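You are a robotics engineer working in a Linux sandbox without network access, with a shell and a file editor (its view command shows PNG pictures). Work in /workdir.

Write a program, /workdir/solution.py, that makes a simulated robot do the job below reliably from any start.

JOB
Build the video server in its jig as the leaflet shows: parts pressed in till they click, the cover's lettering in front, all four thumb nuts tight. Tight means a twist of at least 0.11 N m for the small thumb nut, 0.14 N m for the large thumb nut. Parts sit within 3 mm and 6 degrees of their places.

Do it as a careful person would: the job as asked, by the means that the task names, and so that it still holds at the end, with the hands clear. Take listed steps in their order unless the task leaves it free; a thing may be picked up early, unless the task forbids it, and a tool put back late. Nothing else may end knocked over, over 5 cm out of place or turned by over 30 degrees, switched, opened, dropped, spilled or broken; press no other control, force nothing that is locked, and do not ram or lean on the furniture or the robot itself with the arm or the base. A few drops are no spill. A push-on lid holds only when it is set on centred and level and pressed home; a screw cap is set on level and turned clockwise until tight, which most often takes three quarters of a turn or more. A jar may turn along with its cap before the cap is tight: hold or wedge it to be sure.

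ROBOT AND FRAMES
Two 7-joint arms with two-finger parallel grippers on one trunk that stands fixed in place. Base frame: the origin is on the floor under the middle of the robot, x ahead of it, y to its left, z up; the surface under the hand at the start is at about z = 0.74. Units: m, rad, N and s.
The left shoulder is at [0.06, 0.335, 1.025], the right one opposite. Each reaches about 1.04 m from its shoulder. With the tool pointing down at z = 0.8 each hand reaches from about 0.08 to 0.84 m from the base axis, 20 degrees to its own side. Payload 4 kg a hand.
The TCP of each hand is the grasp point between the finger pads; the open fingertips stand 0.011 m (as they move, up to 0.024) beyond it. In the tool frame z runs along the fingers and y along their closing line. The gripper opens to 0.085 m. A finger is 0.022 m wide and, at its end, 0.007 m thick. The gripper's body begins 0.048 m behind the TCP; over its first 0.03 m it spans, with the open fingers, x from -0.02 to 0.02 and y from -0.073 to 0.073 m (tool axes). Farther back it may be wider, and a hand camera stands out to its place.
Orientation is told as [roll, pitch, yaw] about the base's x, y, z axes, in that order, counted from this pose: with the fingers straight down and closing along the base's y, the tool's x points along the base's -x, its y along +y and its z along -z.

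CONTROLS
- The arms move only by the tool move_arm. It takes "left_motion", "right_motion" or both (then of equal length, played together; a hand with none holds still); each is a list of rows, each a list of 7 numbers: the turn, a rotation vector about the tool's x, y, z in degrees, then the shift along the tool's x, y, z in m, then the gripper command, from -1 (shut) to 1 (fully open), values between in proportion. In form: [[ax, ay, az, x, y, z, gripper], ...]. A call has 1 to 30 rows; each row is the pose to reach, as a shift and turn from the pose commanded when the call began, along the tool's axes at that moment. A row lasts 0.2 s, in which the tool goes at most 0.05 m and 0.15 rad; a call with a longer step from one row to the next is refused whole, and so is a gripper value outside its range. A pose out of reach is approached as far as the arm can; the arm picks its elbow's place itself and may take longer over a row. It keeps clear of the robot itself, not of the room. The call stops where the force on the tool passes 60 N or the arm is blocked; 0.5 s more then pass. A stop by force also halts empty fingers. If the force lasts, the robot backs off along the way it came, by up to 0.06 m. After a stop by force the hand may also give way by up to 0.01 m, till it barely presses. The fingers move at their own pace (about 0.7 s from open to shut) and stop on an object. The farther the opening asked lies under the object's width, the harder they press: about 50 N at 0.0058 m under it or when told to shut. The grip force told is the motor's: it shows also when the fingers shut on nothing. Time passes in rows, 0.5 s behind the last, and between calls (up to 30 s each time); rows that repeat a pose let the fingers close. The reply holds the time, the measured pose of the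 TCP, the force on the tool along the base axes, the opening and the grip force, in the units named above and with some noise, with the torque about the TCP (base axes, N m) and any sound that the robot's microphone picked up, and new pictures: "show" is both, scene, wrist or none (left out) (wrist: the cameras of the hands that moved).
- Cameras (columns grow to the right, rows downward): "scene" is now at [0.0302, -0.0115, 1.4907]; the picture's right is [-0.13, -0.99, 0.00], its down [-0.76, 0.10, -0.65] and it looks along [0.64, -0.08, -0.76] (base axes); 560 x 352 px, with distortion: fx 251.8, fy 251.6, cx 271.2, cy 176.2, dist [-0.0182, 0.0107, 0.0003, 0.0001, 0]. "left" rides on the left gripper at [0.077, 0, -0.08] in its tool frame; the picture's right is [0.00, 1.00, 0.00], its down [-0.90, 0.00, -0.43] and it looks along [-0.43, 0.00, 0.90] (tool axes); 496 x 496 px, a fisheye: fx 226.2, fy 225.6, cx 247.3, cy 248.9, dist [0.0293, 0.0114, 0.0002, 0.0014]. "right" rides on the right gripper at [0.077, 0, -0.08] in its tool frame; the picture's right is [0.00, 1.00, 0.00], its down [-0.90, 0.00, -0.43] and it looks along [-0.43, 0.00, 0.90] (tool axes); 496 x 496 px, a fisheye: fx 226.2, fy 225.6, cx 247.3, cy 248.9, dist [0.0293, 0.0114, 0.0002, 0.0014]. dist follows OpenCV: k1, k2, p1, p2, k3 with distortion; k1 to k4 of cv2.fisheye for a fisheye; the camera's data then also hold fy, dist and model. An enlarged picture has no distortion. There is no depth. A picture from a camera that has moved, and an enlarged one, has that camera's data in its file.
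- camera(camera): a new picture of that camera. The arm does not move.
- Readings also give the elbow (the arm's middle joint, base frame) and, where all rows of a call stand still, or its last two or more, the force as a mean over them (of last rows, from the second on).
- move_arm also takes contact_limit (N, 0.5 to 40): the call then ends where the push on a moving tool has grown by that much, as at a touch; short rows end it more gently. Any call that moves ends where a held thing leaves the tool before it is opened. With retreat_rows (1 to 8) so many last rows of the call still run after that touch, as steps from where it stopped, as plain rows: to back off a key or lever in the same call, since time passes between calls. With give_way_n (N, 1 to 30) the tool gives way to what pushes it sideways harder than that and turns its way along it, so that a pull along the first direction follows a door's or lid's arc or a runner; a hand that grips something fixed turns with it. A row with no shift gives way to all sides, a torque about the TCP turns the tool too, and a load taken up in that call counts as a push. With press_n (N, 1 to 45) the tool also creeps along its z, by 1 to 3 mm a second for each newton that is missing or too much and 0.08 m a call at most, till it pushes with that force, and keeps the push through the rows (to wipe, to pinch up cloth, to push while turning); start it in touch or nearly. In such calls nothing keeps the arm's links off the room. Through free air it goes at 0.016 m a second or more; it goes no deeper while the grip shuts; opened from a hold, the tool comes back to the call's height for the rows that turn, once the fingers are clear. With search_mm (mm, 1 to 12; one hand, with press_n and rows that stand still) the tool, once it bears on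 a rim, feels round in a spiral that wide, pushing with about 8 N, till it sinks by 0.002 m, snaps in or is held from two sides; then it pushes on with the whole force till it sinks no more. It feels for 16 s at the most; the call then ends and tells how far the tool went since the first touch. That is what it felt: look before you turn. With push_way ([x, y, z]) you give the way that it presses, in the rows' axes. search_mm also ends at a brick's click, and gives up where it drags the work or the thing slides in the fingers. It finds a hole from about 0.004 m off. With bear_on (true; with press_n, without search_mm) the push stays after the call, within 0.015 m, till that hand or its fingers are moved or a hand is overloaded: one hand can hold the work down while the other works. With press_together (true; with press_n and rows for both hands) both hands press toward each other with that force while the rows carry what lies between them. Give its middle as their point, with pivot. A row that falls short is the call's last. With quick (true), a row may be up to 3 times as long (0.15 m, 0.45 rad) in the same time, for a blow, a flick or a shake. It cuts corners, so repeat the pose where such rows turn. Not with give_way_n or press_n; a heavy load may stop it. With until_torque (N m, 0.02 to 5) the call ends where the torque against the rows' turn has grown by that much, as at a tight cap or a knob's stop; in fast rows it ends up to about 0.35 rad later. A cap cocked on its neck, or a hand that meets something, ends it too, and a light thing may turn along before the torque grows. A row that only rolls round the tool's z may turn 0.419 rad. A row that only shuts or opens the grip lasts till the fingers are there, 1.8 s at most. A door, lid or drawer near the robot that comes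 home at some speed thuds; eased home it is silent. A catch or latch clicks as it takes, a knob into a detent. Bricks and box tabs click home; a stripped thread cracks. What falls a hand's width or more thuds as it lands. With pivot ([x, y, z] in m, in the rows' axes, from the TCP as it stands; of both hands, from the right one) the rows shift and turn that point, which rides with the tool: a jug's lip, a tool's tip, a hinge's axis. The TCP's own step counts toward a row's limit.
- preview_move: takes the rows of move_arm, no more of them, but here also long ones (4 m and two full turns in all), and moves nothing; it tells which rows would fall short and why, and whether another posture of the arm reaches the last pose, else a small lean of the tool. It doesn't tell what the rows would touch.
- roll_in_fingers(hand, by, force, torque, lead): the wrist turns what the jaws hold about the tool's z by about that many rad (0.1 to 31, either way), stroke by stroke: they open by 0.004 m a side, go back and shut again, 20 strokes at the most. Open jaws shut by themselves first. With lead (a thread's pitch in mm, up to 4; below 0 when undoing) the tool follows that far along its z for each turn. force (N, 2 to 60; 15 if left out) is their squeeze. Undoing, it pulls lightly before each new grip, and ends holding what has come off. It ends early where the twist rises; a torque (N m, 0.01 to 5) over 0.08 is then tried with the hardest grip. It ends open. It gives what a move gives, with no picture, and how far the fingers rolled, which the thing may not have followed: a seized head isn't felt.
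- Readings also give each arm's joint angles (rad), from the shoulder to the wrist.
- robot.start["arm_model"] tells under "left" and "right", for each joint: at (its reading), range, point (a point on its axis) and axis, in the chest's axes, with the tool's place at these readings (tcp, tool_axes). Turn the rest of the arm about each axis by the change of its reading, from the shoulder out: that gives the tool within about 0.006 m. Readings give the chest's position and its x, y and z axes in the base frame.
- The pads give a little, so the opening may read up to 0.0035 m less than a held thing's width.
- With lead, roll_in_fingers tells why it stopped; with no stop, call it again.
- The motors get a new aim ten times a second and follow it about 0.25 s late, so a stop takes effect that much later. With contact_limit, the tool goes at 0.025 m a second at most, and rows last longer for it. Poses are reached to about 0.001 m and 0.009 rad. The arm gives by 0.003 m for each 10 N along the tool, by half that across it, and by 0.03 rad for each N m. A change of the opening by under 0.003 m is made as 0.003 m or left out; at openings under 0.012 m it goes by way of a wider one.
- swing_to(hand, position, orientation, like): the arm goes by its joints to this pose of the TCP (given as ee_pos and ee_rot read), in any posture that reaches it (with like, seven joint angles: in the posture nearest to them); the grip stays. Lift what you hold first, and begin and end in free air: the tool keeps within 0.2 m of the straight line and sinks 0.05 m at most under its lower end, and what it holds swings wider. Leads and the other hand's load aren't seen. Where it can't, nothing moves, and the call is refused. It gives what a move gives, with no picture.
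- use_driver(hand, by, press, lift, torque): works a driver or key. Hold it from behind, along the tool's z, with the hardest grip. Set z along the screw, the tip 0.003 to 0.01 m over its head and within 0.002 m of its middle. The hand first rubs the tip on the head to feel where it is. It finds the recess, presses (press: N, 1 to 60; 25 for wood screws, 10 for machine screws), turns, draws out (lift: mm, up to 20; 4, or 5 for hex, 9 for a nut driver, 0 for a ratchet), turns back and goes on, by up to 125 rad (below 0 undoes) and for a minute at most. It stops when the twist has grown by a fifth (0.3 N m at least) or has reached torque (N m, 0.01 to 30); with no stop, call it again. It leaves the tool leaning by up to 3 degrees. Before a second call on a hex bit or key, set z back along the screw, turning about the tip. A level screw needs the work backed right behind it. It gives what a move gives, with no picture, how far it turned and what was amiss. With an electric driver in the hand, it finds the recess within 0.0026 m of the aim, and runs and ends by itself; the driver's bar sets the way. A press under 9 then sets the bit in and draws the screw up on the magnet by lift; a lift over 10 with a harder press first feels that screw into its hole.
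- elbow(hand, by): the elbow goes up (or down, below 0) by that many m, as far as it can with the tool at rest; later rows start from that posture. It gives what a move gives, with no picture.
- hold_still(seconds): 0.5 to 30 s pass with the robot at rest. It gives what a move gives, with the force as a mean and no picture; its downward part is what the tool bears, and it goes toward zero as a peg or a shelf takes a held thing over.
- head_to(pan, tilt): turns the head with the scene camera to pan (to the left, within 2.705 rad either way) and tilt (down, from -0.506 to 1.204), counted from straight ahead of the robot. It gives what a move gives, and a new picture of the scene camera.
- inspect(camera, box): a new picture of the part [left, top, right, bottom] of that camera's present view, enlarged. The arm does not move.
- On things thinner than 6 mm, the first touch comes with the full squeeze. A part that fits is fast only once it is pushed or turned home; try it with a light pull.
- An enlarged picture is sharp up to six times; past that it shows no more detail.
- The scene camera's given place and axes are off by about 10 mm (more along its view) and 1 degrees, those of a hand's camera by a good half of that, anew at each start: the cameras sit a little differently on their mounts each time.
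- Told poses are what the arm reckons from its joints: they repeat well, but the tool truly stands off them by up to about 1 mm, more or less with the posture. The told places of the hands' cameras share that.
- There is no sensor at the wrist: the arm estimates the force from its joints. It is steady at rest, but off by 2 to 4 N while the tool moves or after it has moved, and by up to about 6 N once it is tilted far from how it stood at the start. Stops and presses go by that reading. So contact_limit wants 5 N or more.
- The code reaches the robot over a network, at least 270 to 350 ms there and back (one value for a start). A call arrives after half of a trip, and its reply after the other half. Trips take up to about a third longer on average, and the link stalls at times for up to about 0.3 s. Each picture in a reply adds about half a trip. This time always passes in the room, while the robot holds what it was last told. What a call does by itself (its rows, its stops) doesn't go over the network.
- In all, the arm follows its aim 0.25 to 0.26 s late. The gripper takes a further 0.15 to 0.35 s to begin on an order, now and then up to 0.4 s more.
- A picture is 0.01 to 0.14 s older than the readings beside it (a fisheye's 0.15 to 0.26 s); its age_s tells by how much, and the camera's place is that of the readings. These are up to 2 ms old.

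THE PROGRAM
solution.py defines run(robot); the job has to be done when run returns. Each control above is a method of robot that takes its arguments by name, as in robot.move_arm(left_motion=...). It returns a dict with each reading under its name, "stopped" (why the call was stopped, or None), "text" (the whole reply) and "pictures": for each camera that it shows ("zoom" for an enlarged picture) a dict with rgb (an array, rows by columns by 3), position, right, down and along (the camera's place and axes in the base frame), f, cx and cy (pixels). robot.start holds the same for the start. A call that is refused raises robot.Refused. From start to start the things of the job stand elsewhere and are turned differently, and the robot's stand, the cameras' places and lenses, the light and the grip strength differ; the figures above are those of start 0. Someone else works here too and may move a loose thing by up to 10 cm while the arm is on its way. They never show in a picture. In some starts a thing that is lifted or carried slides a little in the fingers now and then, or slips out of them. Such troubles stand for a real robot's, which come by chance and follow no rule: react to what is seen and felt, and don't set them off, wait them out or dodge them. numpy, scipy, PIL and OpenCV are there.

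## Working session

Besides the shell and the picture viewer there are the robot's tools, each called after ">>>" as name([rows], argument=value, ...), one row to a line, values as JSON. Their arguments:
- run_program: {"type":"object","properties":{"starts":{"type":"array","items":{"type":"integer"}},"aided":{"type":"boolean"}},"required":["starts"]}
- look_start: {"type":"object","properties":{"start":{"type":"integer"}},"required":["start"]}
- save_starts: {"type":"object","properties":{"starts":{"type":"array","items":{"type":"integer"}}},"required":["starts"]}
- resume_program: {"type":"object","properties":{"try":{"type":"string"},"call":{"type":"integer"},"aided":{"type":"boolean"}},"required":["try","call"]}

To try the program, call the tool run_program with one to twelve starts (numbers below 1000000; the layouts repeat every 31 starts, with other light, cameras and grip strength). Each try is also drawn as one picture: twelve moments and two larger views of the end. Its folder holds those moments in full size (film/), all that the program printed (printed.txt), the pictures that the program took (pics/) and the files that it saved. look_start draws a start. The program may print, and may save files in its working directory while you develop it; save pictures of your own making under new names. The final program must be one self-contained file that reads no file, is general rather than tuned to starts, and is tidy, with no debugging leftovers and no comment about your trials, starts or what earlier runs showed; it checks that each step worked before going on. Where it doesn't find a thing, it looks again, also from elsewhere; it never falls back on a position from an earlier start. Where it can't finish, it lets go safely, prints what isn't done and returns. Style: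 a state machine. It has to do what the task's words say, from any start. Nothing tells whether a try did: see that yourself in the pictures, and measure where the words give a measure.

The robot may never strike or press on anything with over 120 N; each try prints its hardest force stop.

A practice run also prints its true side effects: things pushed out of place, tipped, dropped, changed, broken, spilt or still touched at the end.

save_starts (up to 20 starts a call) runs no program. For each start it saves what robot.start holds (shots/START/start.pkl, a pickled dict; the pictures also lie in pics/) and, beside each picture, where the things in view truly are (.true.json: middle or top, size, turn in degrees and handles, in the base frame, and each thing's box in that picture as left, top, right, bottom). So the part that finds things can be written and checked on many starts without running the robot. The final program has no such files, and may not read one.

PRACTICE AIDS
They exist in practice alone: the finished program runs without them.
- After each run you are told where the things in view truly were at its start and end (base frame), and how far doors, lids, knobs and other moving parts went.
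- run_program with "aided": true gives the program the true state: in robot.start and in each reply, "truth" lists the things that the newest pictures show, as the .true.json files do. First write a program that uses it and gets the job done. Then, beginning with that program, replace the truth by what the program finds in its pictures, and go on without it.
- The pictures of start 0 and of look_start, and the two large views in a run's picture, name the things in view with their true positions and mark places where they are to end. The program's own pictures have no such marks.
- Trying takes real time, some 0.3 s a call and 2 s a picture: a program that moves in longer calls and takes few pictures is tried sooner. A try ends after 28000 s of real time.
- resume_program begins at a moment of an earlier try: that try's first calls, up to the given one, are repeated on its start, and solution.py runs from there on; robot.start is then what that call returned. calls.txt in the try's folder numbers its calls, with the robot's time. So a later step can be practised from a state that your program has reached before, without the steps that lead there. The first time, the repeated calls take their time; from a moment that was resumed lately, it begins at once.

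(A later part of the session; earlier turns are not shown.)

View /workdir/v/a.png

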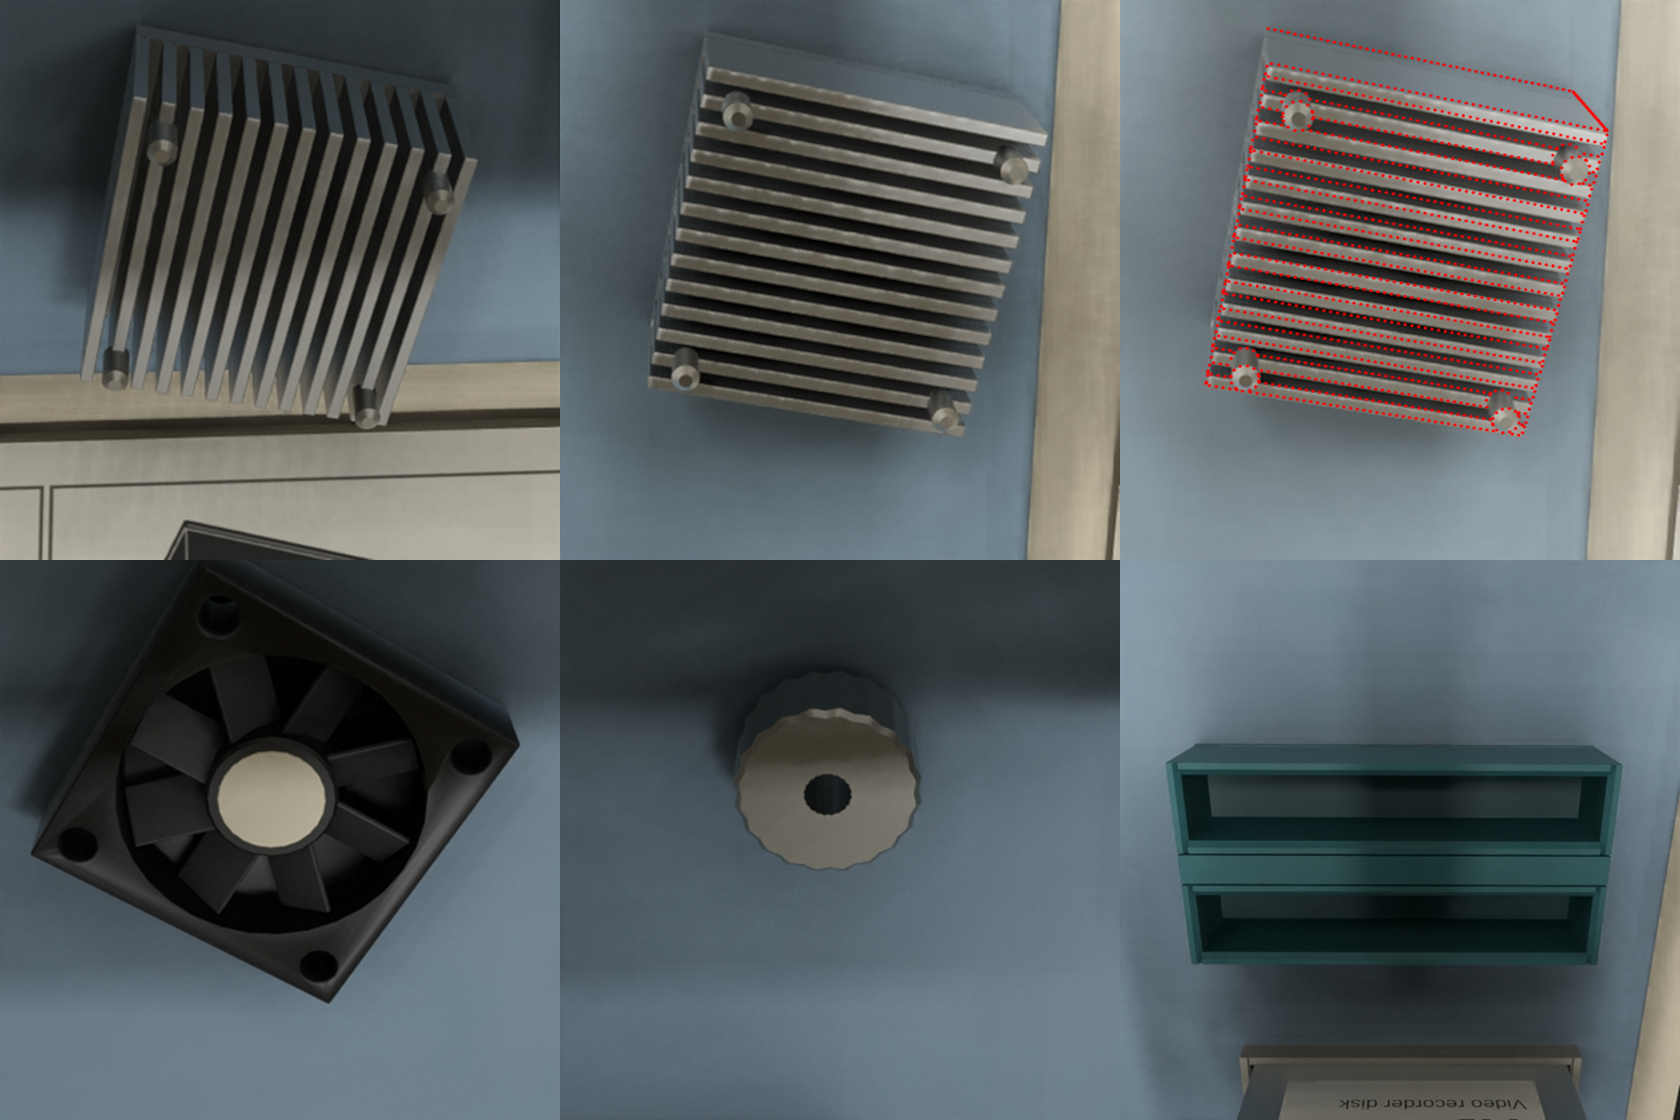

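```bash
cd /workdir; ls -la src dev runs v 2>/dev/null | head -150; wc -l src/*.py dev/*.py
```

```text
dev:
total 3428
drwxr-xr-x 2 agent agent    4096 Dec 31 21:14 .
drwxr-xr-x 9 agent agent    4096 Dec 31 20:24 ..
-rw-r--r-- 1 agent agent     256 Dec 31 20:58 D19l.npy
-rw-r--r-- 1 agent agent     256 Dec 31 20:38 D19r.npy
-rw-r--r-- 1 agent agent     256 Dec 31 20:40 D19r2.npy
-rw-r--r-- 1 agent agent    2679 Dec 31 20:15 base.py
-rw-r--r-- 1 agent agent    1792 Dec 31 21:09 c1.py
-rw-r--r-- 1 agent agent    7039 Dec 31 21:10 cal10.pkl
-rw-r--r-- 1 agent agent     176 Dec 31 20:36 cal19r.npy
-rw-r--r-- 1 agent agent    1563 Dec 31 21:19 d1.py
-rw-r--r-- 1 agent agent    1313 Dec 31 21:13 d2.py
-rw-r--r-- 1 agent agent    1446 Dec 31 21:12 d3.py
-rw-r--r-- 1 agent agent    1030 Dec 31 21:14 d4.py
-rw-r--r-- 1 agent agent    2091 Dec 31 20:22 e1.py
-rw-r--r-- 1 agent agent    3205 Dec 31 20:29 e2.py
-rw-r--r-- 1 agent agent    2044 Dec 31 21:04 e3.py
-rw-r--r-- 1 agent agent    6001 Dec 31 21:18 found10.pkl
-rw-r--r-- 1 agent agent    2335 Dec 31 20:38 g1.py
-rw-r--r-- 1 agent agent    3624 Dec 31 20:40 g2.py
-rw-r--r-- 1 agent agent    1986 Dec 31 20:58 g3.py
-rw-r--r-- 1 agent agent    1218 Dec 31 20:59 g4.py
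-rw-r--r-- 1 agent agent     571 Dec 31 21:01 g5.py
-rw-r--r-- 1 agent agent   22624 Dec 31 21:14 gt10.pkl
-rw-r--r-- 1 agent agent    5059 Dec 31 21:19 lib.py
-rw-r--r-- 1 agent agent     779 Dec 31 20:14 mont.py
-rw-r--r-- 1 agent agent     413 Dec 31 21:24 t.py
-rw-r--r-- 1 agent agent 3367475 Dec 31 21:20 tones.pkl

runs:
total 80
drwxr-xr-x 20 agent agent 4096 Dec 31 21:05 .
drwxr-xr-x  9 agent agent 4096 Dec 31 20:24 ..
drwxr-xr-x  3 agent agent 4096 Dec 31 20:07 002_start1
drwxr-xr-x  4 agent agent 4096 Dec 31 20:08 003_start1
drwxr-xr-x  4 agent agent 4096 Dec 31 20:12 004_start1
drwxr-xr-x  4 agent agent 4096 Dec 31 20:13 005_start1
drwxr-xr-x  4 agent agent 4096 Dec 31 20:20 006_start2
drwxr-xr-x  4 agent agent 4096 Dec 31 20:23 007_start2
drwxr-xr-x  4 agent agent 4096 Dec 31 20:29 008_start19
drwxr-xr-x  4 agent agent 4096 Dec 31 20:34 009_start19
drwxr-xr-x  4 agent agent 4096 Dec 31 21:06 010_start0
drwxr-xr-x  4 agent agent 4096 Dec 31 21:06 010_start1
drwxr-xr-x  4 agent agent 4096 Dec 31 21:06 010_start10
drwxr-xr-x  4 agent agent 4096 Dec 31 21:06 010_start12
drwxr-xr-x  4 agent agent 4096 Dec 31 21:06 010_start16
drwxr-xr-x  4 agent agent 4096 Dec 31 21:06 010_start18
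drwxr-xr-x  4 agent agent 4096 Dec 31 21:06 010_start3
drwxr-xr-x  4 agent agent 4096 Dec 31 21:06 010_start4
drwxr-xr-x  4 agent agent 4096 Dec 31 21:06 010_start5
drwxr-xr-x  4 agent agent 4096 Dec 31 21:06 010_start8

src:
total 72
drwxr-xr-x 2 agent agent  4096 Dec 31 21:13 .
drwxr-xr-x 9 agent agent  4096 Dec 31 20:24 ..
-rw-r--r-- 1 agent agent  2505 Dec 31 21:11 a_geom.py
-rw-r--r-- 1 agent agent  6861 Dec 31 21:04 b_solid.py
-rw-r--r-- 1 agent agent  1621 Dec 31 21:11 c_cam.py
-rw-r--r-- 1 agent agent  8260 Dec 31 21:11 d_parts.py
-rw-r--r-- 1 agent agent  7400 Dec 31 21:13 e_fit.py
-rw-r--r-- 1 agent agent 12677 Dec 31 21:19 f_find.py
-rw-r--r-- 1 agent agent  2694 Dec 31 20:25 k_kin.py
-rw-r--r-- 1 agent agent  4252 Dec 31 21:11 m_hand.py

v:
total 9800
drwxr-xr-x 2 agent agent    4096 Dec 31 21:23 .
drwxr-xr-x 9 agent agent    4096 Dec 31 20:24 ..
-rw-r--r-- 1 agent agent 1963459 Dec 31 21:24 a.png
-rw-r--r-- 1 agent agent 1720200 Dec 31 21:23 a0.png
-rw-r--r-- 1 agent agent 2289808 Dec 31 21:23 a5.png
-rw-r--r-- 1 agent agent 1987469 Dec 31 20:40 b.png
-rw-r--r-- 1 agent agent 2049136 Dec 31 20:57 c.png
-rw-r--r-- 1 agent agent    1768 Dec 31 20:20 list
   93 src/a_geom.py
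  129 src/b_solid.py
   39 src/c_cam.py
  148 src/d_parts.py
  133 src/e_fit.py
  242 src/f_find.py
   56 src/k_kin.py
   90 src/m_hand.py
   63 dev/base.py
   32 dev/c1.py
   26 dev/d1.py
   21 dev/d2.py
   23 dev/d3.py
   14 dev/d4.py
   35 dev/e1.py
   55 dev/e2.py
   35 dev/e3.py
   22 dev/g1.py
   43 dev/g2.py
   28 dev/g3.py
   12 dev/g4.py
   11 dev/g5.py
   82 dev/lib.py
   19 dev/mont.py
    7 dev/t.py
 1458 total
```

```bash
cd /workdir; cat src/a_geom.py src/b_solid.py src/c_cam.py
```

```text
"""Builds the video server in its jig, in the order of the leaflet.

Every part is a small solid model. The hand cameras find a part by its colours and
measure it by fitting the model's edges to enlarged pictures. Grasps are chosen from
a few per part by reach and clearance. A state machine takes each part through
find, grip, carry, seat and check, and goes back a state wherever a check fails.
"""
import math

import cv2
import numpy as np
from scipy.spatial.transform import Rotation

MM = 0.001
UP = np.array([0.0, 0.0, 1.0])
TOOL_DOWN = np.diag([-1.0, 1.0, -1.0])


# ---------------------------------------------------------------- poses

def unit(v):
    v = np.asarray(v, float)
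    return v / (np.linalg.norm(v, axis=-1, keepdims=True) + 1e-20)


def turn(vector):
    return Rotation.from_rotvec(vector).as_matrix()


def turn_of(matrix):
    return Rotation.from_matrix(matrix[:3, :3]).as_rotvec()


def pose(position=(0, 0, 0), rotation=None):
    T = np.eye(4)
    T[:3, 3] = position
    if rotation is not None:
        T[:3, :3] = rotation
    return T


def spin(angle, axis=UP):
    return pose(rotation=turn(np.asarray(axis, float) * angle))


def inverse(T):
    return pose(-T[:3, :3].T @ T[:3, 3], T[:3, :3].T)


def apply(T, points):
    return np.asarray(points, float) @ T[:3, :3].T + T[:3, 3]


def shifted(T, shift):
    """The pose moved along the base's axes."""
    return pose(T[:3, 3] + shift, T[:3, :3])


def nudged(T, step):
    """The pose shifted by step[:3] and turned about its own origin by step[3:], in base axes."""
    return pose(T[:3, 3] + step[:3], turn(step[3:]) @ T[:3, :3])


def offset(T, reference):
    """The step that nudged() needs to bring reference to T."""
    return np.r_[T[:3, 3] - reference[:3, 3], turn_of(T[:3, :3] @ reference[:3, :3].T)]


def gap(A, B):
    """Distance and angle between two poses."""
    step = offset(A, B)
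    return np.linalg.norm(step[:3]), np.linalg.norm(step[3:])


def wrap(angle):
    return (angle + math.pi) % (2 * math.pi) - math.pi


def swing_between(a, b):
    """Rotation vector of the shortest turn from direction a to direction b."""
    axis = np.cross(a, b)
    return unit(axis + [1e-9, 0, 0]) * math.atan2(np.linalg.norm(axis), np.dot(a, b))


def tool_rotation(yaw, lean=(0, 0, 0)):
    return turn(lean) @ turn(UP * yaw) @ TOOL_DOWN


def yaw_and_lean(T):
    lean = swing_between(-UP, T[:3, 2])
    flat = turn(-lean) @ T[:3, :3] @ TOOL_DOWN
    return math.atan2(flat[1, 0], flat[0, 0]), lean


# ---------------------------------------------------------------- solids

class Solid:
    """Boxes and upright cylinders, each with its own axes and a paint."""

    FIELDS = ('centre', 'half', 'axes', 'round', 'paint')

    def __init__(self, centre, half, axes, round, paint):
        self.centre, self.half, self.axes, self.round, self.paint = centre, half, axes, round, paint

    def __add__(self, other):
        return join([self, other])

    def __getitem__(self, chosen):
        return Solid(*(getattr(self, field)[chosen] for field in self.FIELDS))

    def __len__(self):
        return len(self.centre)

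    def at(self, T):
        return Solid(apply(T, self.centre), self.half, T[:3, :3] @ self.axes, self.round, self.paint)

    def corners(self):
        signs = np.array([[x, y, z] for x in (-1, 1) for y in (-1, 1) for z in (-1, 1)])
        return (self.centre[:, None] + (signs * self.half[:, None]) @ self.axes.transpose(0, 2, 1)).reshape(-1, 3)

    def extent(self, normals):
        """How far each piece reaches from its centre along each of its own row of normals."""
        reach = np.abs(normals @ self.axes) * self.half[:, None]
        flat = np.where(self.round[:, None], np.hypot(reach[..., 0], reach[..., 1]), reach[..., 0] + reach[..., 1])
        return flat + reach[..., 2]

    def clearance(self, other, enough=0.03):
        """The least distance to the other solid, by separating axes; below 0 where they overlap."""
        mine, theirs = (np.einsum('mij,mj->mi', np.abs(s.axes), s.half) for s in (self, other))
        close = np.abs(self.centre[:, None] - other.centre) < mine[:, None] + theirs + enough
        first, second = np.nonzero(close.all(2))
        if not len(first):
            return enough
        a, b = self[first], other[second]
        apart = (b.centre - a.centre)[:, None]
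        axes_a, axes_b = a.axes.transpose(0, 2, 1), b.axes.transpose(0, 2, 1)
        crossed = np.cross(axes_a[:, :, None], axes_b[:, None]).reshape(-1, 9, 3)
        normals = unit(np.concatenate([axes_a, axes_b, crossed, apart, apart * [1, 1, 0]], 1) + 1e-7)
        spaces = np.abs((normals * apart).sum(2)) - a.extent(normals) - b.extent(normals)
        return min(enough, spaces.max(1).min())

    def cast(self, origin, rays):
        """For each ray the distance to the first piece, that piece (-1 for none) and its normal."""
        depth, piece, normal = np.full(len(rays), np.inf), np.full(len(rays), -1), np.zeros((len(rays), 3))
        toward = self.centre - origin
        miss = np.square(toward).sum(1) - np.square(rays @ toward.T)
        ray, hit = np.nonzero(miss < np.square(self.half).sum(1))
        start = np.einsum('mi,mij->mj', -toward, self.axes)[hit]
        way = np.einsum('ni,nij->nj', rays[ray], self.axes[hit]) + 1e-12
        half, is_round = self.half[hit], self.round[hit]
        enter, leave = (-np.sign(way) * half - start) / way, (np.sign(way) * half - start) / way
        a, b = np.square(way[:, :2]).sum(1), (way[:, :2] * start[:, :2]).sum(1)
        room = b ** 2 - a * (np.square(start[:, :2]).sum(1) - half[:, 0] ** 2)
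        root = np.sqrt(np.maximum(room, 0))
        enter[is_round, :2] = ((-b - root) / a)[is_round, None]
        leave[is_round, :2] = ((-b + root) / a)[is_round, None]
        first = enter.max(1)
        met = np.nonzero((first < leave.min(1)) & (first > 0))[0]
        met = met[np.argsort(-first[met])]
        face = enter[met].argmax(1)
        local = -np.sign(way[met]) * np.eye(3)[face]
        curved = is_round[met] & (face < 2)
        local[curved] = unit((start[met] + first[met, None] * way[met]) * [1, 1, 0])[curved]
        depth[ray[met]], piece[ray[met]] = first[met], hit[met]
        normal[ray[met]] = np.einsum('nij,nj->ni', self.axes[hit[met]], local)
        return depth, piece, normal

    def edges(self, eye, spacing):
        """Points along the edges and outlines, with their directions and their pieces."""
        points, ways, owners = [], [], []
        for index, (centre, half, axes) in enumerate(zip(self.centre, self.half, self.axes)):
            local, lines = (eye - centre) @ axes, []
            facing = np.abs(local) > half
            if self.round[index]:
                angles = np.linspace(0, 2 * math.pi, max(12, int(6.3 * half[0] / spacing)), endpoint=False)
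                ring = np.stack([np.cos(angles), np.sin(angles), 0 * angles], 1)
                for end in (1, -1) if half[2] > 0.2 * MM else (np.sign(local[2]),):
                    lines.append((ring * half + end * half * UP, np.cross(UP, ring)))
                away = max(math.hypot(local[0], local[1]), half[0])
                for angle in math.atan2(local[1], local[0]) + np.array([-1, 1]) * math.acos(half[0] / away):
                    lines.append(_line(half * [math.cos(angle), math.sin(angle), 0], 2, half[2], spacing))
            else:
                for along, (a, b) in enumerate(((1, 2), (0, 2), (0, 1))):
                    for side_a, side_b in ((1, 1), (1, -1), (-1, 1), (-1, -1)):
                        faces = [k for k, side in ((a, side_a), (b, side_b)) if facing[k] and local[k] * side > 0]
                        if any(half[a + b - k] > 0.2 * MM for k in faces):
                            middle = np.zeros(3)
                            middle[[a, b]] = side_a * half[a], side_b * half[b]
                            lines.append(_line(middle, along, half[along], spacing))
            for where, way in lines:
                points.append(centre + where @ axes.T)
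                ways.append(way @ axes.T)
                owners.append(np.full(len(where), index))
        return np.concatenate(points), np.concatenate(ways), np.concatenate(owners)


def _line(middle, along, half, spacing):
    count = int(2 * half / spacing + 0.4)
    way = np.tile(np.eye(3)[along], (count, 1))
    return middle + way * ((np.arange(count) + 0.5) / max(count, 1) * 2 - 1)[:, None] * half, way


def join(solids):
    solids = list(solids)
    return Solid(*(np.concatenate([getattr(s, field) for s in solids]) for field in Solid.FIELDS))


def box(paint, x, y, size_x, size_y, bottom, top, is_round=False):
    """All measures of the models are in mm."""
    return Solid(np.array([[x, y, (bottom + top) / 2]]) * MM, np.array([[size_x, size_y, top - bottom]]) * MM / 2,
                 np.eye(3)[None], np.array([is_round]), np.array([paint], dtype='U8'))


def rod(paint, x, y, diameter, bottom, top):
    return box(paint, x, y, diameter, diameter, bottom, top, True)


def frame(paint, x, y, size_x, size_y, wall, bottom, top):
    """Four walls round an opening of this size."""
    return join([box(paint, x + s * (size_x + wall) / 2, y, wall, size_y + 2 * wall, bottom, top) for s in (-1, 1)]
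                + [box(paint, x, y + s * (size_y + wall) / 2, size_x, wall, bottom, top) for s in (-1, 1)])


# ---------------------------------------------------------------- pictures

def camera_pose(data):
    axes = np.array([data['right'], data['down'], data['along']], float).T
    return pose(data['position'], Rotation.from_matrix(axes).as_matrix())


class View:
    """An enlarged picture, which is a pinhole view, with the hand as it stood."""

    def __init__(self, data, told, tool=None, hand=None):
        self.rgb = np.asarray(data['rgb'])
        self.f, self.centre = data['f'], np.array([data['cx'], data['cy']], float)
        self.pose, self.told, self.tool, self.hand = told, told, tool, hand
        self.size = np.array(self.rgb.shape[1::-1])
        self._smoothed = {}

    def smooth(self, width):
        width = round(width * 2 + 0.4) / 2
        if width not in self._smoothed:
            self._smoothed[width] = cv2.GaussianBlur(self.rgb.astype(np.float32), (0, 0), width)
        return self._smoothed[width]

    def project(self, points):
        local = (np.asarray(points) - self.pose[:3, 3]) @ self.pose[:3, :3]
        return self.centre + self.f * local[..., :2] / np.maximum(local[..., 2:], 1e-3)

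    def rays(self, pixels):
        flat = (np.asarray(pixels, float) - self.centre) / self.f
        return unit(np.concatenate([flat, np.ones_like(flat[..., :1])], -1) @ self.pose[:3, :3].T)

    def on_level(self, pixels, z):
        rays = self.rays(pixels)
        return self.pose[:3, 3] + rays * (z - self.pose[2, 3]) / np.minimum(rays[..., 2:], -0.02)

    def holds(self, pixels, border=2):
        return np.all((pixels >= border) & (pixels <= self.size - 1 - border), axis=-1)
```

```bash
cd /workdir; cat src/d_parts.py src/e_fit.py
```

```text
# ---------------------------------------------------------------- the kit and the gripper

def spot(x, y, z):
    return pose(np.array([x, y, z]) * MM)


def both(make):
    return make(1) + make(-1)


class Kind:
    """A kind of part, modelled as it stands in the server, with the origin under its middle.

    turns: in how many ways round it fits. grips: boxes with the axis along which the jaws may close on them.
    rests: the part's own directions that may point up when it lies loose.
    """

    def __init__(self, name, solid, turns=1, grips=(), rests=((0, 0, 1),)):
        self.name, self.solid, self.turns, self.grips = name, solid, turns, grips
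        self.rests = np.array(rests, float)
        corners = solid.corners()
        self.middle = (corners.min(0) + corners.max(0)) / 2
        self.size = np.ptp(corners, axis=0)
        self.radius = np.linalg.norm(self.size) / 2

    def alike(self, T):
        """The poses that count the same as T."""
        return [T @ spin(2 * math.pi * k / self.turns) for k in range(self.turns)]

    def apart(self, A, B):
        """Distance and angle between two poses of the part."""
        return min((gap(T @ pose(self.middle), B @ pose(self.middle)) for T in self.alike(A)), key=lambda g: g[1])


def grip(axis, *measures):
    return axis, box('plain', *measures)


ON_X, ON_Y, UPRIGHT, UPSIDE_DOWN = (1, 0, 0), (0, 1, 0), (0, 0, 1), (0, 0, -1)
STUDS = ((-32, 70), (32, -6))
POSTS = ((0, 100), (0, -100))
STANDOFFS = ((-42, 25), (-38, -10), (-8, -8), (-4, 35), (8, 76), (38, 80)) + STUDS
CHIPS = ((-44, 48, 6, 8), (-18, 48, 6, 6), (-32, 0, 4, 14), (-8, -31, 14, 6), (26, -24, 8, 8), (26, -6, 6, 10),
         (26, 12, 6, 12), (44, -52, 6, 6))
CORNERS = ((16, 16), (16, -16), (-16, 16), (-16, -16))

CHASSIS = Kind('chassis', join(
    [box('plain', 0, 0, 120, 220, 0, 2.4), frame('steel', 0, 0, 108.6, 208.4, 2.4, 2.4, 8.4),
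     frame('cream', 0, 0, 123, 223, 4.35, 0, 2.2), box('plain', 0, -35, 60, 2, 2.4, 8),
     box('plain', 0, -91, 60, 2, 2.4, 8)]
    + [rod('brass', x, y, 9.5, 2.4, 9.4) for x, y in STANDOFFS] + [rod('steel', x, y, 5, 9.4, 20.5) for x, y in STUDS]
    + [rod('steel', x, y, 7.25, 2.4, 85.6) + rod('steel', x, y, 5, 85.6, 96) for x, y in POSTS]))

BOARD = Kind('main board', join(
    [box('green', 0, 0, 100, 114, 0, 1.6), frame('black', -42, -14, 3.4, 68.7, 2.5, 1.6, 8.1),
     frame('cream', -8, -43, 36.7, 6.6, 2.5, 1.6, 8.2), frame('white', 8, 41, 29, 17, 2.5, 1.6, 6.5),
     frame('black', -4, 0, 41, 41, 2.5, 1.6, 8), box('steel', -4, 0, 27.7, 27.7, 1.6, 3.5),
     box('steel', 42, 18, 15.6, 63.7, 1.6, 15.7)]
    + [rod('brass', x, y - 35, 10, 1.6, 1.65) + rod('hole', x, y - 35, 5.5, 1.6, 1.7) for x, y in STUDS]
    + [box('black', *chip, 1.6, 2.4) for chip in CHIPS]),
    grips=[grip(axis, 42, 18, 16, 64, 1.6, 15.6) for axis in (0, 1)]
    + [grip(axis, -4, 0, 46, 46, 1.6, 8) for axis in (0, 1)])

SMALL_NUT = Kind('small thumb nut', join([rod('brass', 0, 0, 16, 3, 11), rod('brass', 0, 0, 10, 0, 3),
                                          rod('hole', 0, 0, 5, -0.05, 11.05)]),
                 turns=12, grips=[grip(1, 0, 0, 6, 15, 3, 11)], rests=[UPRIGHT, UPSIDE_DOWN, ON_X])

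LARGE_NUT = Kind('large thumb nut', join([rod('steel', 0, 0, 18.9, 3, 12), rod('steel', 0, 0, 11, 0, 3),
                                          rod('hole', 0, 0, 5, -0.05, 12.05)]),
                 turns=12, grips=[grip(1, 0, 0, 6, 18, 3, 12)], rests=[UPRIGHT, UPSIDE_DOWN, ON_X])

POWER = Kind('power block', join([box('yellow', 0, 0, 32, 20, 6, 26), box('black', 0, 0, 28, 16, 0, 6),
                                  both(lambda s: box('black', 9 * s, 0, 1.2, 20.1, 6, 26.05))]),
             turns=2, grips=[grip(axis, 0, 0, 32, 20, 6, 26) for axis in (0, 1)],
             rests=[UPRIGHT, ON_Y, ON_X, UPSIDE_DOWN])

CARD = Kind('network card', join([box('blue', 0, 0, 44, 1.7, 8, 40), box('black', 0, 0, 36, 5.8, 0, 8),
                                  box('black', 0, 0, 33.8, 10, 20.1, 36.9)]
                                 + [box('black', x, 0, 6, 3.8, 11, 16) for x in (-12, 0, 12)]),
            turns=2, grips=[grip(1, 0, 0, 34, 10, 20, 37), grip(0, 0, 0, 44, 1.7, 8, 40)], rests=[UPRIGHT, ON_Y])

MEMORY = Kind('memory module', join([box('green', 0, 0, 1.2, 68, 0, 30)]
                                    + [box('black', 0, y, 3.1, 12, 9, 26.5) for y in (-24, -8, 8, 24)]),
              turns=2, grips=[grip(0, 0, 0, 3, 60, 9, 27), grip(1, 0, 0, 1.2, 68, 0, 30)], rests=[UPRIGHT, ON_X])

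SINK = Kind('heat sink', join([box('steel', 0, 0, 40, 40, 0, 19.8)]
                              + [box('hole', 0, y, 40.1, 1.6, 3.4, 19.85) for y in np.linspace(-17.7, 17.7, 11)]
                              + [rod('steel', x, y, 3.3, 19.8, 25) for x, y in CORNERS]),
            turns=2, grips=[grip(axis, 0, 0, 40, 40, 0, 20) for axis in (0, 1)], rests=[UPRIGHT, ON_X, ON_Y])

FAN = Kind('cooling fan', join([box('black', 0, 0, 40, 40, 0, 10), rod('hole', 0, 0, 35, 10, 10.05),
                                rod('cream', 0, 0, 12, 10, 10.1)]
                               + [rod('hole', x, y, 4.5, -0.05, 10.05) for x, y in CORNERS]),
           turns=4, grips=[grip(1, 0, 0, 40, 40, 0, 10)], rests=[UPRIGHT, UPSIDE_DOWN, ON_X])

CAGE = Kind('disk cage', join([box('teal', 0, 0, 107, 51.7, 0, 4.7), box('teal', 0, 0, 107, 14.2, 4.7, 30),
                               both(lambda s: box('teal', 0, 24.35 * s, 107, 3, 4.7, 30)),
                               both(lambda s: box('teal', 51.9 * s, 0, 3.2, 51.7, 4.7, 30))]),
            turns=2, grips=[grip(1, 0, 0, 107, 52, 0, 30)], rests=[UPRIGHT, ON_Y])

DISK = Kind('small disk', box('steel', 0, 0, 100, 15, 0, 70) + box('black', 0, 0, 60, 15, 70, 70.1),
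            turns=2, grips=[grip(1, 0, 0, 100, 15, 0, 70), grip(2, 0, 0, 100, 15, 0, 70)], rests=[UPRIGHT, ON_Y])

COVER = Kind('server cover', join(
    [box('black', 0, 0, 120, 220, 0, 86), box('black', 0, 0, 14.5, 82, 103, 112.5),
     both(lambda s: box('black', 0, 33 * s, 10, 8, 86, 103) + rod('hole', 0, 100 * s, 6.6, 86, 86.05))]
    + [box('hole', x, y, 26, 2.2, 86, 86.05) for x in (-31, 31) for y in range(11, 66, 6)]),
    grips=[grip(0, 0, 0, 14, 80, 103, 113)])

MAT = box('mat', 75, 0, 310, 740, -8, 0)
TABLE = box('table', 75, 0, 1200, 2000, -50, -8)
LEAFLET = box('print', 0, 0, 10, 520, 0, 335).at(spot(245, 0, -10) @ spin(0.62, ON_Y))
HOLDERS = join([frame('cream', 55, 180, 5, 71, 2.4, 0, 9), frame('cream', 43.5, 260, 37.3, 6.6, 3, 0, 7)]
               + [frame('cream', 155, y, 103.4, 18.6, 2.4, 0, 7) for y in (-260, -320)]
               + [box('cream', 150, y, 80, 6, 0, 10) for y in (5, 55)])
FIXTURES = join([TABLE, MAT, LEAFLET, HOLDERS, CHASSIS.solid])


def link(start, end, thickness, width):
    """A bar of the gripper's linkage, between two points (y, z) of the tool's frame."""
    (y0, z0), (y1, z1) = start, end
    length = math.hypot(y1 - y0, z1 - z0)
    bar = box('hand', 0, 0, width, thickness, -0.4 * thickness, length + 0.4 * thickness)
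    return bar.at(spot(0, y0, z0) @ spin(math.atan2(y0 - y1, z1 - z0), ON_X))


def tip_depth(opening):
    """How far the fingertips stand beyond the TCP."""
    return 11 * MM + 0.93 * (math.sqrt(57.15 ** 2 - (opening / MM / 2 - 4.7) ** 2) - 42.86) * MM


GRIPPER_BODY = join([box('hand', 0, 0, 40, 50, -62, -48), box('hand', 0, 0, 42, 84, -90, -62),
                     rod('hand', 0, 0, 78, -125, -88), box('hand', -43, 0, 26, 40, -125, -78),
                     box('hand', 85, 0, 40, 44, -125, -88), box('hand', 62, 0, 50, 92, -180, -122),
                     rod('hand', 0, 0, 96, -340, -125)])


def gripper(opening):
    """The hand in the tool's frame."""
    side, tip = opening / MM / 2, tip_depth(opening) / MM
    pivot, joint = (side + 8.5, tip - 43), (side + 25.5, tip - 49.5)
    crank = np.interp(side, [0, 22, 42.5], [57, 63, 63.5]), np.interp(side, [0, 22, 42.5], [-63, -74, -86])
    finger = join([box('hand', 0, side + 3.5, 22, 7, tip - 37.5, tip),
                   box('hand', 0, side + 10, 14, 7, tip - 45, tip - 6.5), link(pivot, joint, 13, 27),
                   link((13.2, -77), pivot, 12.5, 37), link(joint, crank, 13, 27), link((31, -83), crank, 14, 12)])
    return join([finger, finger.at(spin(math.pi)), GRIPPER_BODY])

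# ---------------------------------------------------------------- fitting models to pictures

COLOURS = dict(mat=(124, 142, 155), table=(185, 173, 149), green=(55, 120, 70), black=(50, 48, 48), hole=(12, 12, 12),
               cream=(190, 180, 160), white=(215, 210, 205), brass=(200, 160, 60), yellow=(225, 175, 50),
               blue=(55, 80, 150), teal=(45, 105, 105), steel=(150, 147, 140))
TINT_FIRST = np.eye(3) - 0.75 / 3


def expected_step(a, b):
    """Which way the colour changes from paint a to paint b; zero where gloss leaves that open."""
    if a == b or a not in COLOURS or b not in COLOURS:
        return np.zeros(3)
    if 'steel' in (a, b) and not {a, b} & {'hole', 'brass', 'green', 'teal'}:
        return np.zeros(3)
    return unit(np.subtract(COLOURS[b], COLOURS[a]) @ TINT_FIRST)


def sample(image, pixels):
    flat = pixels.reshape(len(pixels), -1, 2).astype(np.float32)
    values = cv2.remap(image, flat[..., 0], flat[..., 1], cv2.INTER_LINEAR, borderMode=cv2.BORDER_REPLICATE)
    return values.reshape(pixels.shape[:-1] + image.shape[2:])


class Outline:
    """The edges of a model that a view shows, and the steps of colour found across them."""

    def __init__(self, view, solid, T, others=None, spacing=6.0):
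        self.view, eye = view, view.pose[:3, 3]
        placed = solid.at(T)
        pixel = np.linalg.norm(placed.centre.mean(0) - eye) / view.f
        points, ways, owners = placed.edges(eye, spacing * pixel)
        pixels = view.project(points)
        along = view.project(points + ways * MM) - pixels
        keep = view.holds(pixels, 4) & (np.linalg.norm(along, axis=1) > 0.25 * MM / pixel)
        points, ways, owners, pixels = points[keep], ways[keep], owners[keep], pixels[keep]
        across = unit(along[keep])[:, ::-1] * [1, -1]
        scene = placed if others is None else placed + others
        rays = view.rays(np.concatenate([pixels - 0.5 * across, pixels + 0.5 * across]))
        depth, piece, normal = (a.reshape(2, len(points), *a.shape[1:]) for a in scene.cast(eye, rays))
        paint = np.where(piece < 0, 'none', scene.paint[piece])
        ahead = np.linalg.norm(points - eye, axis=1) - depth
        own = ((piece == owners) & (np.abs(ahead) < 6 * pixel)).any(0) & (ahead < 6 * pixel).all(0)
        differs = (paint[0] != paint[1]) | ((normal[0] * normal[1]).sum(1) < 0.8) | (ahead.min(0) < -3 * MM)
        keep = own & differs & (paint != 'hand').all(0) & (placed.paint[owners] != 'plain')
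        home = inverse(T)
        self.points, self.ways = apply(home, points[keep]), ways[keep] @ home[:3, :3].T
        self.paints, self.owners = paint[:, keep].T, owners[keep]
        self.pixels, self.across = pixels[keep], across[keep]
        pairs, which = np.unique(self.paints, axis=0, return_inverse=True)
        self.expected = np.array([expected_step(a, b) for a, b in pairs]).reshape(-1, 3)[which.ravel()]

    def __len__(self):
        return len(self.points)

    def search(self, seen, reach):
        """Looks for steps of colour up to reach pixels to each side, the model standing at seen before the camera."""
        self.pixels = self.locate(seen)
        along = unit(self.locate(seen, self.ways * MM) - self.pixels)
        self.across = along[:, ::-1] * [1, -1]
        stride = max(1.0, reach / 12)
        steps = np.arange(-math.ceil(reach / stride) - 2, math.ceil(reach / stride) + 3) * stride
        grid = (self.pixels[:, None, None] + steps[:, None, None] * self.across[:, None, None]
                + np.array([-2, 0, 2])[:, None] * along[:, None, None])
        colours = sample(self.view.smooth(0.8 * stride), grid).mean(2)
        change = colours[:, 2:] - colours[:, :-2]
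        slope = np.linalg.norm(change, axis=2)
        before, middle, after = slope[:, :-2], slope[:, 1:-1], slope[:, 2:]
        contrast = middle / (colours[:, 2:-2].mean(2) + 25)
        weight = np.where((middle >= before) & (middle > after), contrast ** 2 / (contrast ** 2 + 0.1 ** 2), 0)
        weight *= np.clip(1 + 2.5 * (unit(change[:, 1:-1] @ TINT_FIRST) * self.expected[:, None]).sum(2), 0.05, 1)
        place = steps[2:-2] + 0.5 * stride * (before - after) / np.minimum(before - 2 * middle + after, -1e-6)
        best = np.argsort(-weight, axis=1)[:, :5]
        self.found = np.clip(np.take_along_axis(place, best, 1), -2 * reach, 2 * reach)
        self.weight = np.take_along_axis(weight, best, 1) * self.view.holds(self.pixels)[:, None]

    def locate(self, seen, shift=0.0):
        local = apply(seen, self.points + shift)
        return self.view.centre + self.view.f * local[:, :2] / np.maximum(local[:, 2:], 1e-3)

    def misfit(self, seen, spread):
        """For each point: how far the picture's edge lies off, and how much that counts."""
        apart = self.found - ((self.locate(seen) - self.pixels) * self.across).sum(1)[:, None]
        share = self.weight * np.exp(-0.5 * (apart / spread) ** 2)
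        total = share.sum(1) + 1e-9
        return (share * apart).sum(1) / total, total / (total + 0.25), share.max(1)

    def slopes(self, seen):
        """How the points move across their edges as the model is nudged in the camera's axes."""
        local = apply(seen, self.points)
        depth = np.maximum(local[:, 2:], 1e-3)
        push = self.view.f / depth * np.c_[self.across, -(self.across * local[:, :2] / depth).sum(1)]
        return np.c_[push, np.cross(local - seen[:3, 3], push)]


def adjust(terms, spreads, reach):
    """Least squares on edges. A term is (view, solid, others, place): place(x) gives the poses of camera and
    model for the unknowns x, which start at 0 and have these spreads. Returns x and the share of edges met."""
    spreads = np.asarray(spreads, float)
    x = np.zeros(len(spreads))

    def seen(place, x):
        camera, T = place(x)
        return inverse(camera) @ T

    widths = [reach / 2.2 ** k for k in range(6) if reach / 2.2 ** k > 0.7 * MM] + [0.5 * MM]
    for width in widths:
        outlines = []
        for view, solid, others, place in terms:
            view.pose, T = place(x)
            scale = view.f / np.linalg.norm(T[:3, 3] - view.pose[:3, 3])
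            outline = Outline(view, solid, T, others, 6.0 if width < MM else 10.0)
            if len(outline) >= 8:
                outline.search(seen(place, x), max(4.0, 1.3 * width * scale))
                outlines.append((outline, place, max(1.0, 0.5 * width * scale)))
        if not outlines:
            return x, 0.0
        for shrink in (1.0, 1.0, 0.8, 0.8, 0.6, 0.6):
            matrix, vector = np.diag(1 / spreads ** 2), -x / spreads ** 2
            for outline, place, spread in outlines:
                now = seen(place, x)
                apart, trust, _ = outline.misfit(now, max(0.9, spread * shrink))
                chain = np.stack([offset(seen(place, x + step), now) for step in np.eye(len(x)) * 1e-6], 1) / 1e-6
                slopes = outline.slopes(now) @ chain
                trust = trust * min(1.0, 100 / len(outline)) / spread ** 2
                matrix += slopes.T @ (slopes * trust[:, None])
                vector += slopes.T @ (trust * apart)
            x = x + np.linalg.solve(matrix, vector)
    for view, _, _, place in terms:
        view.pose = place(x)[0]
    met = [outline.misfit(seen(place, x), 1.3 * spread)[2] for outline, place, spread in outlines]
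    return x, float(np.concatenate(met).mean())
```

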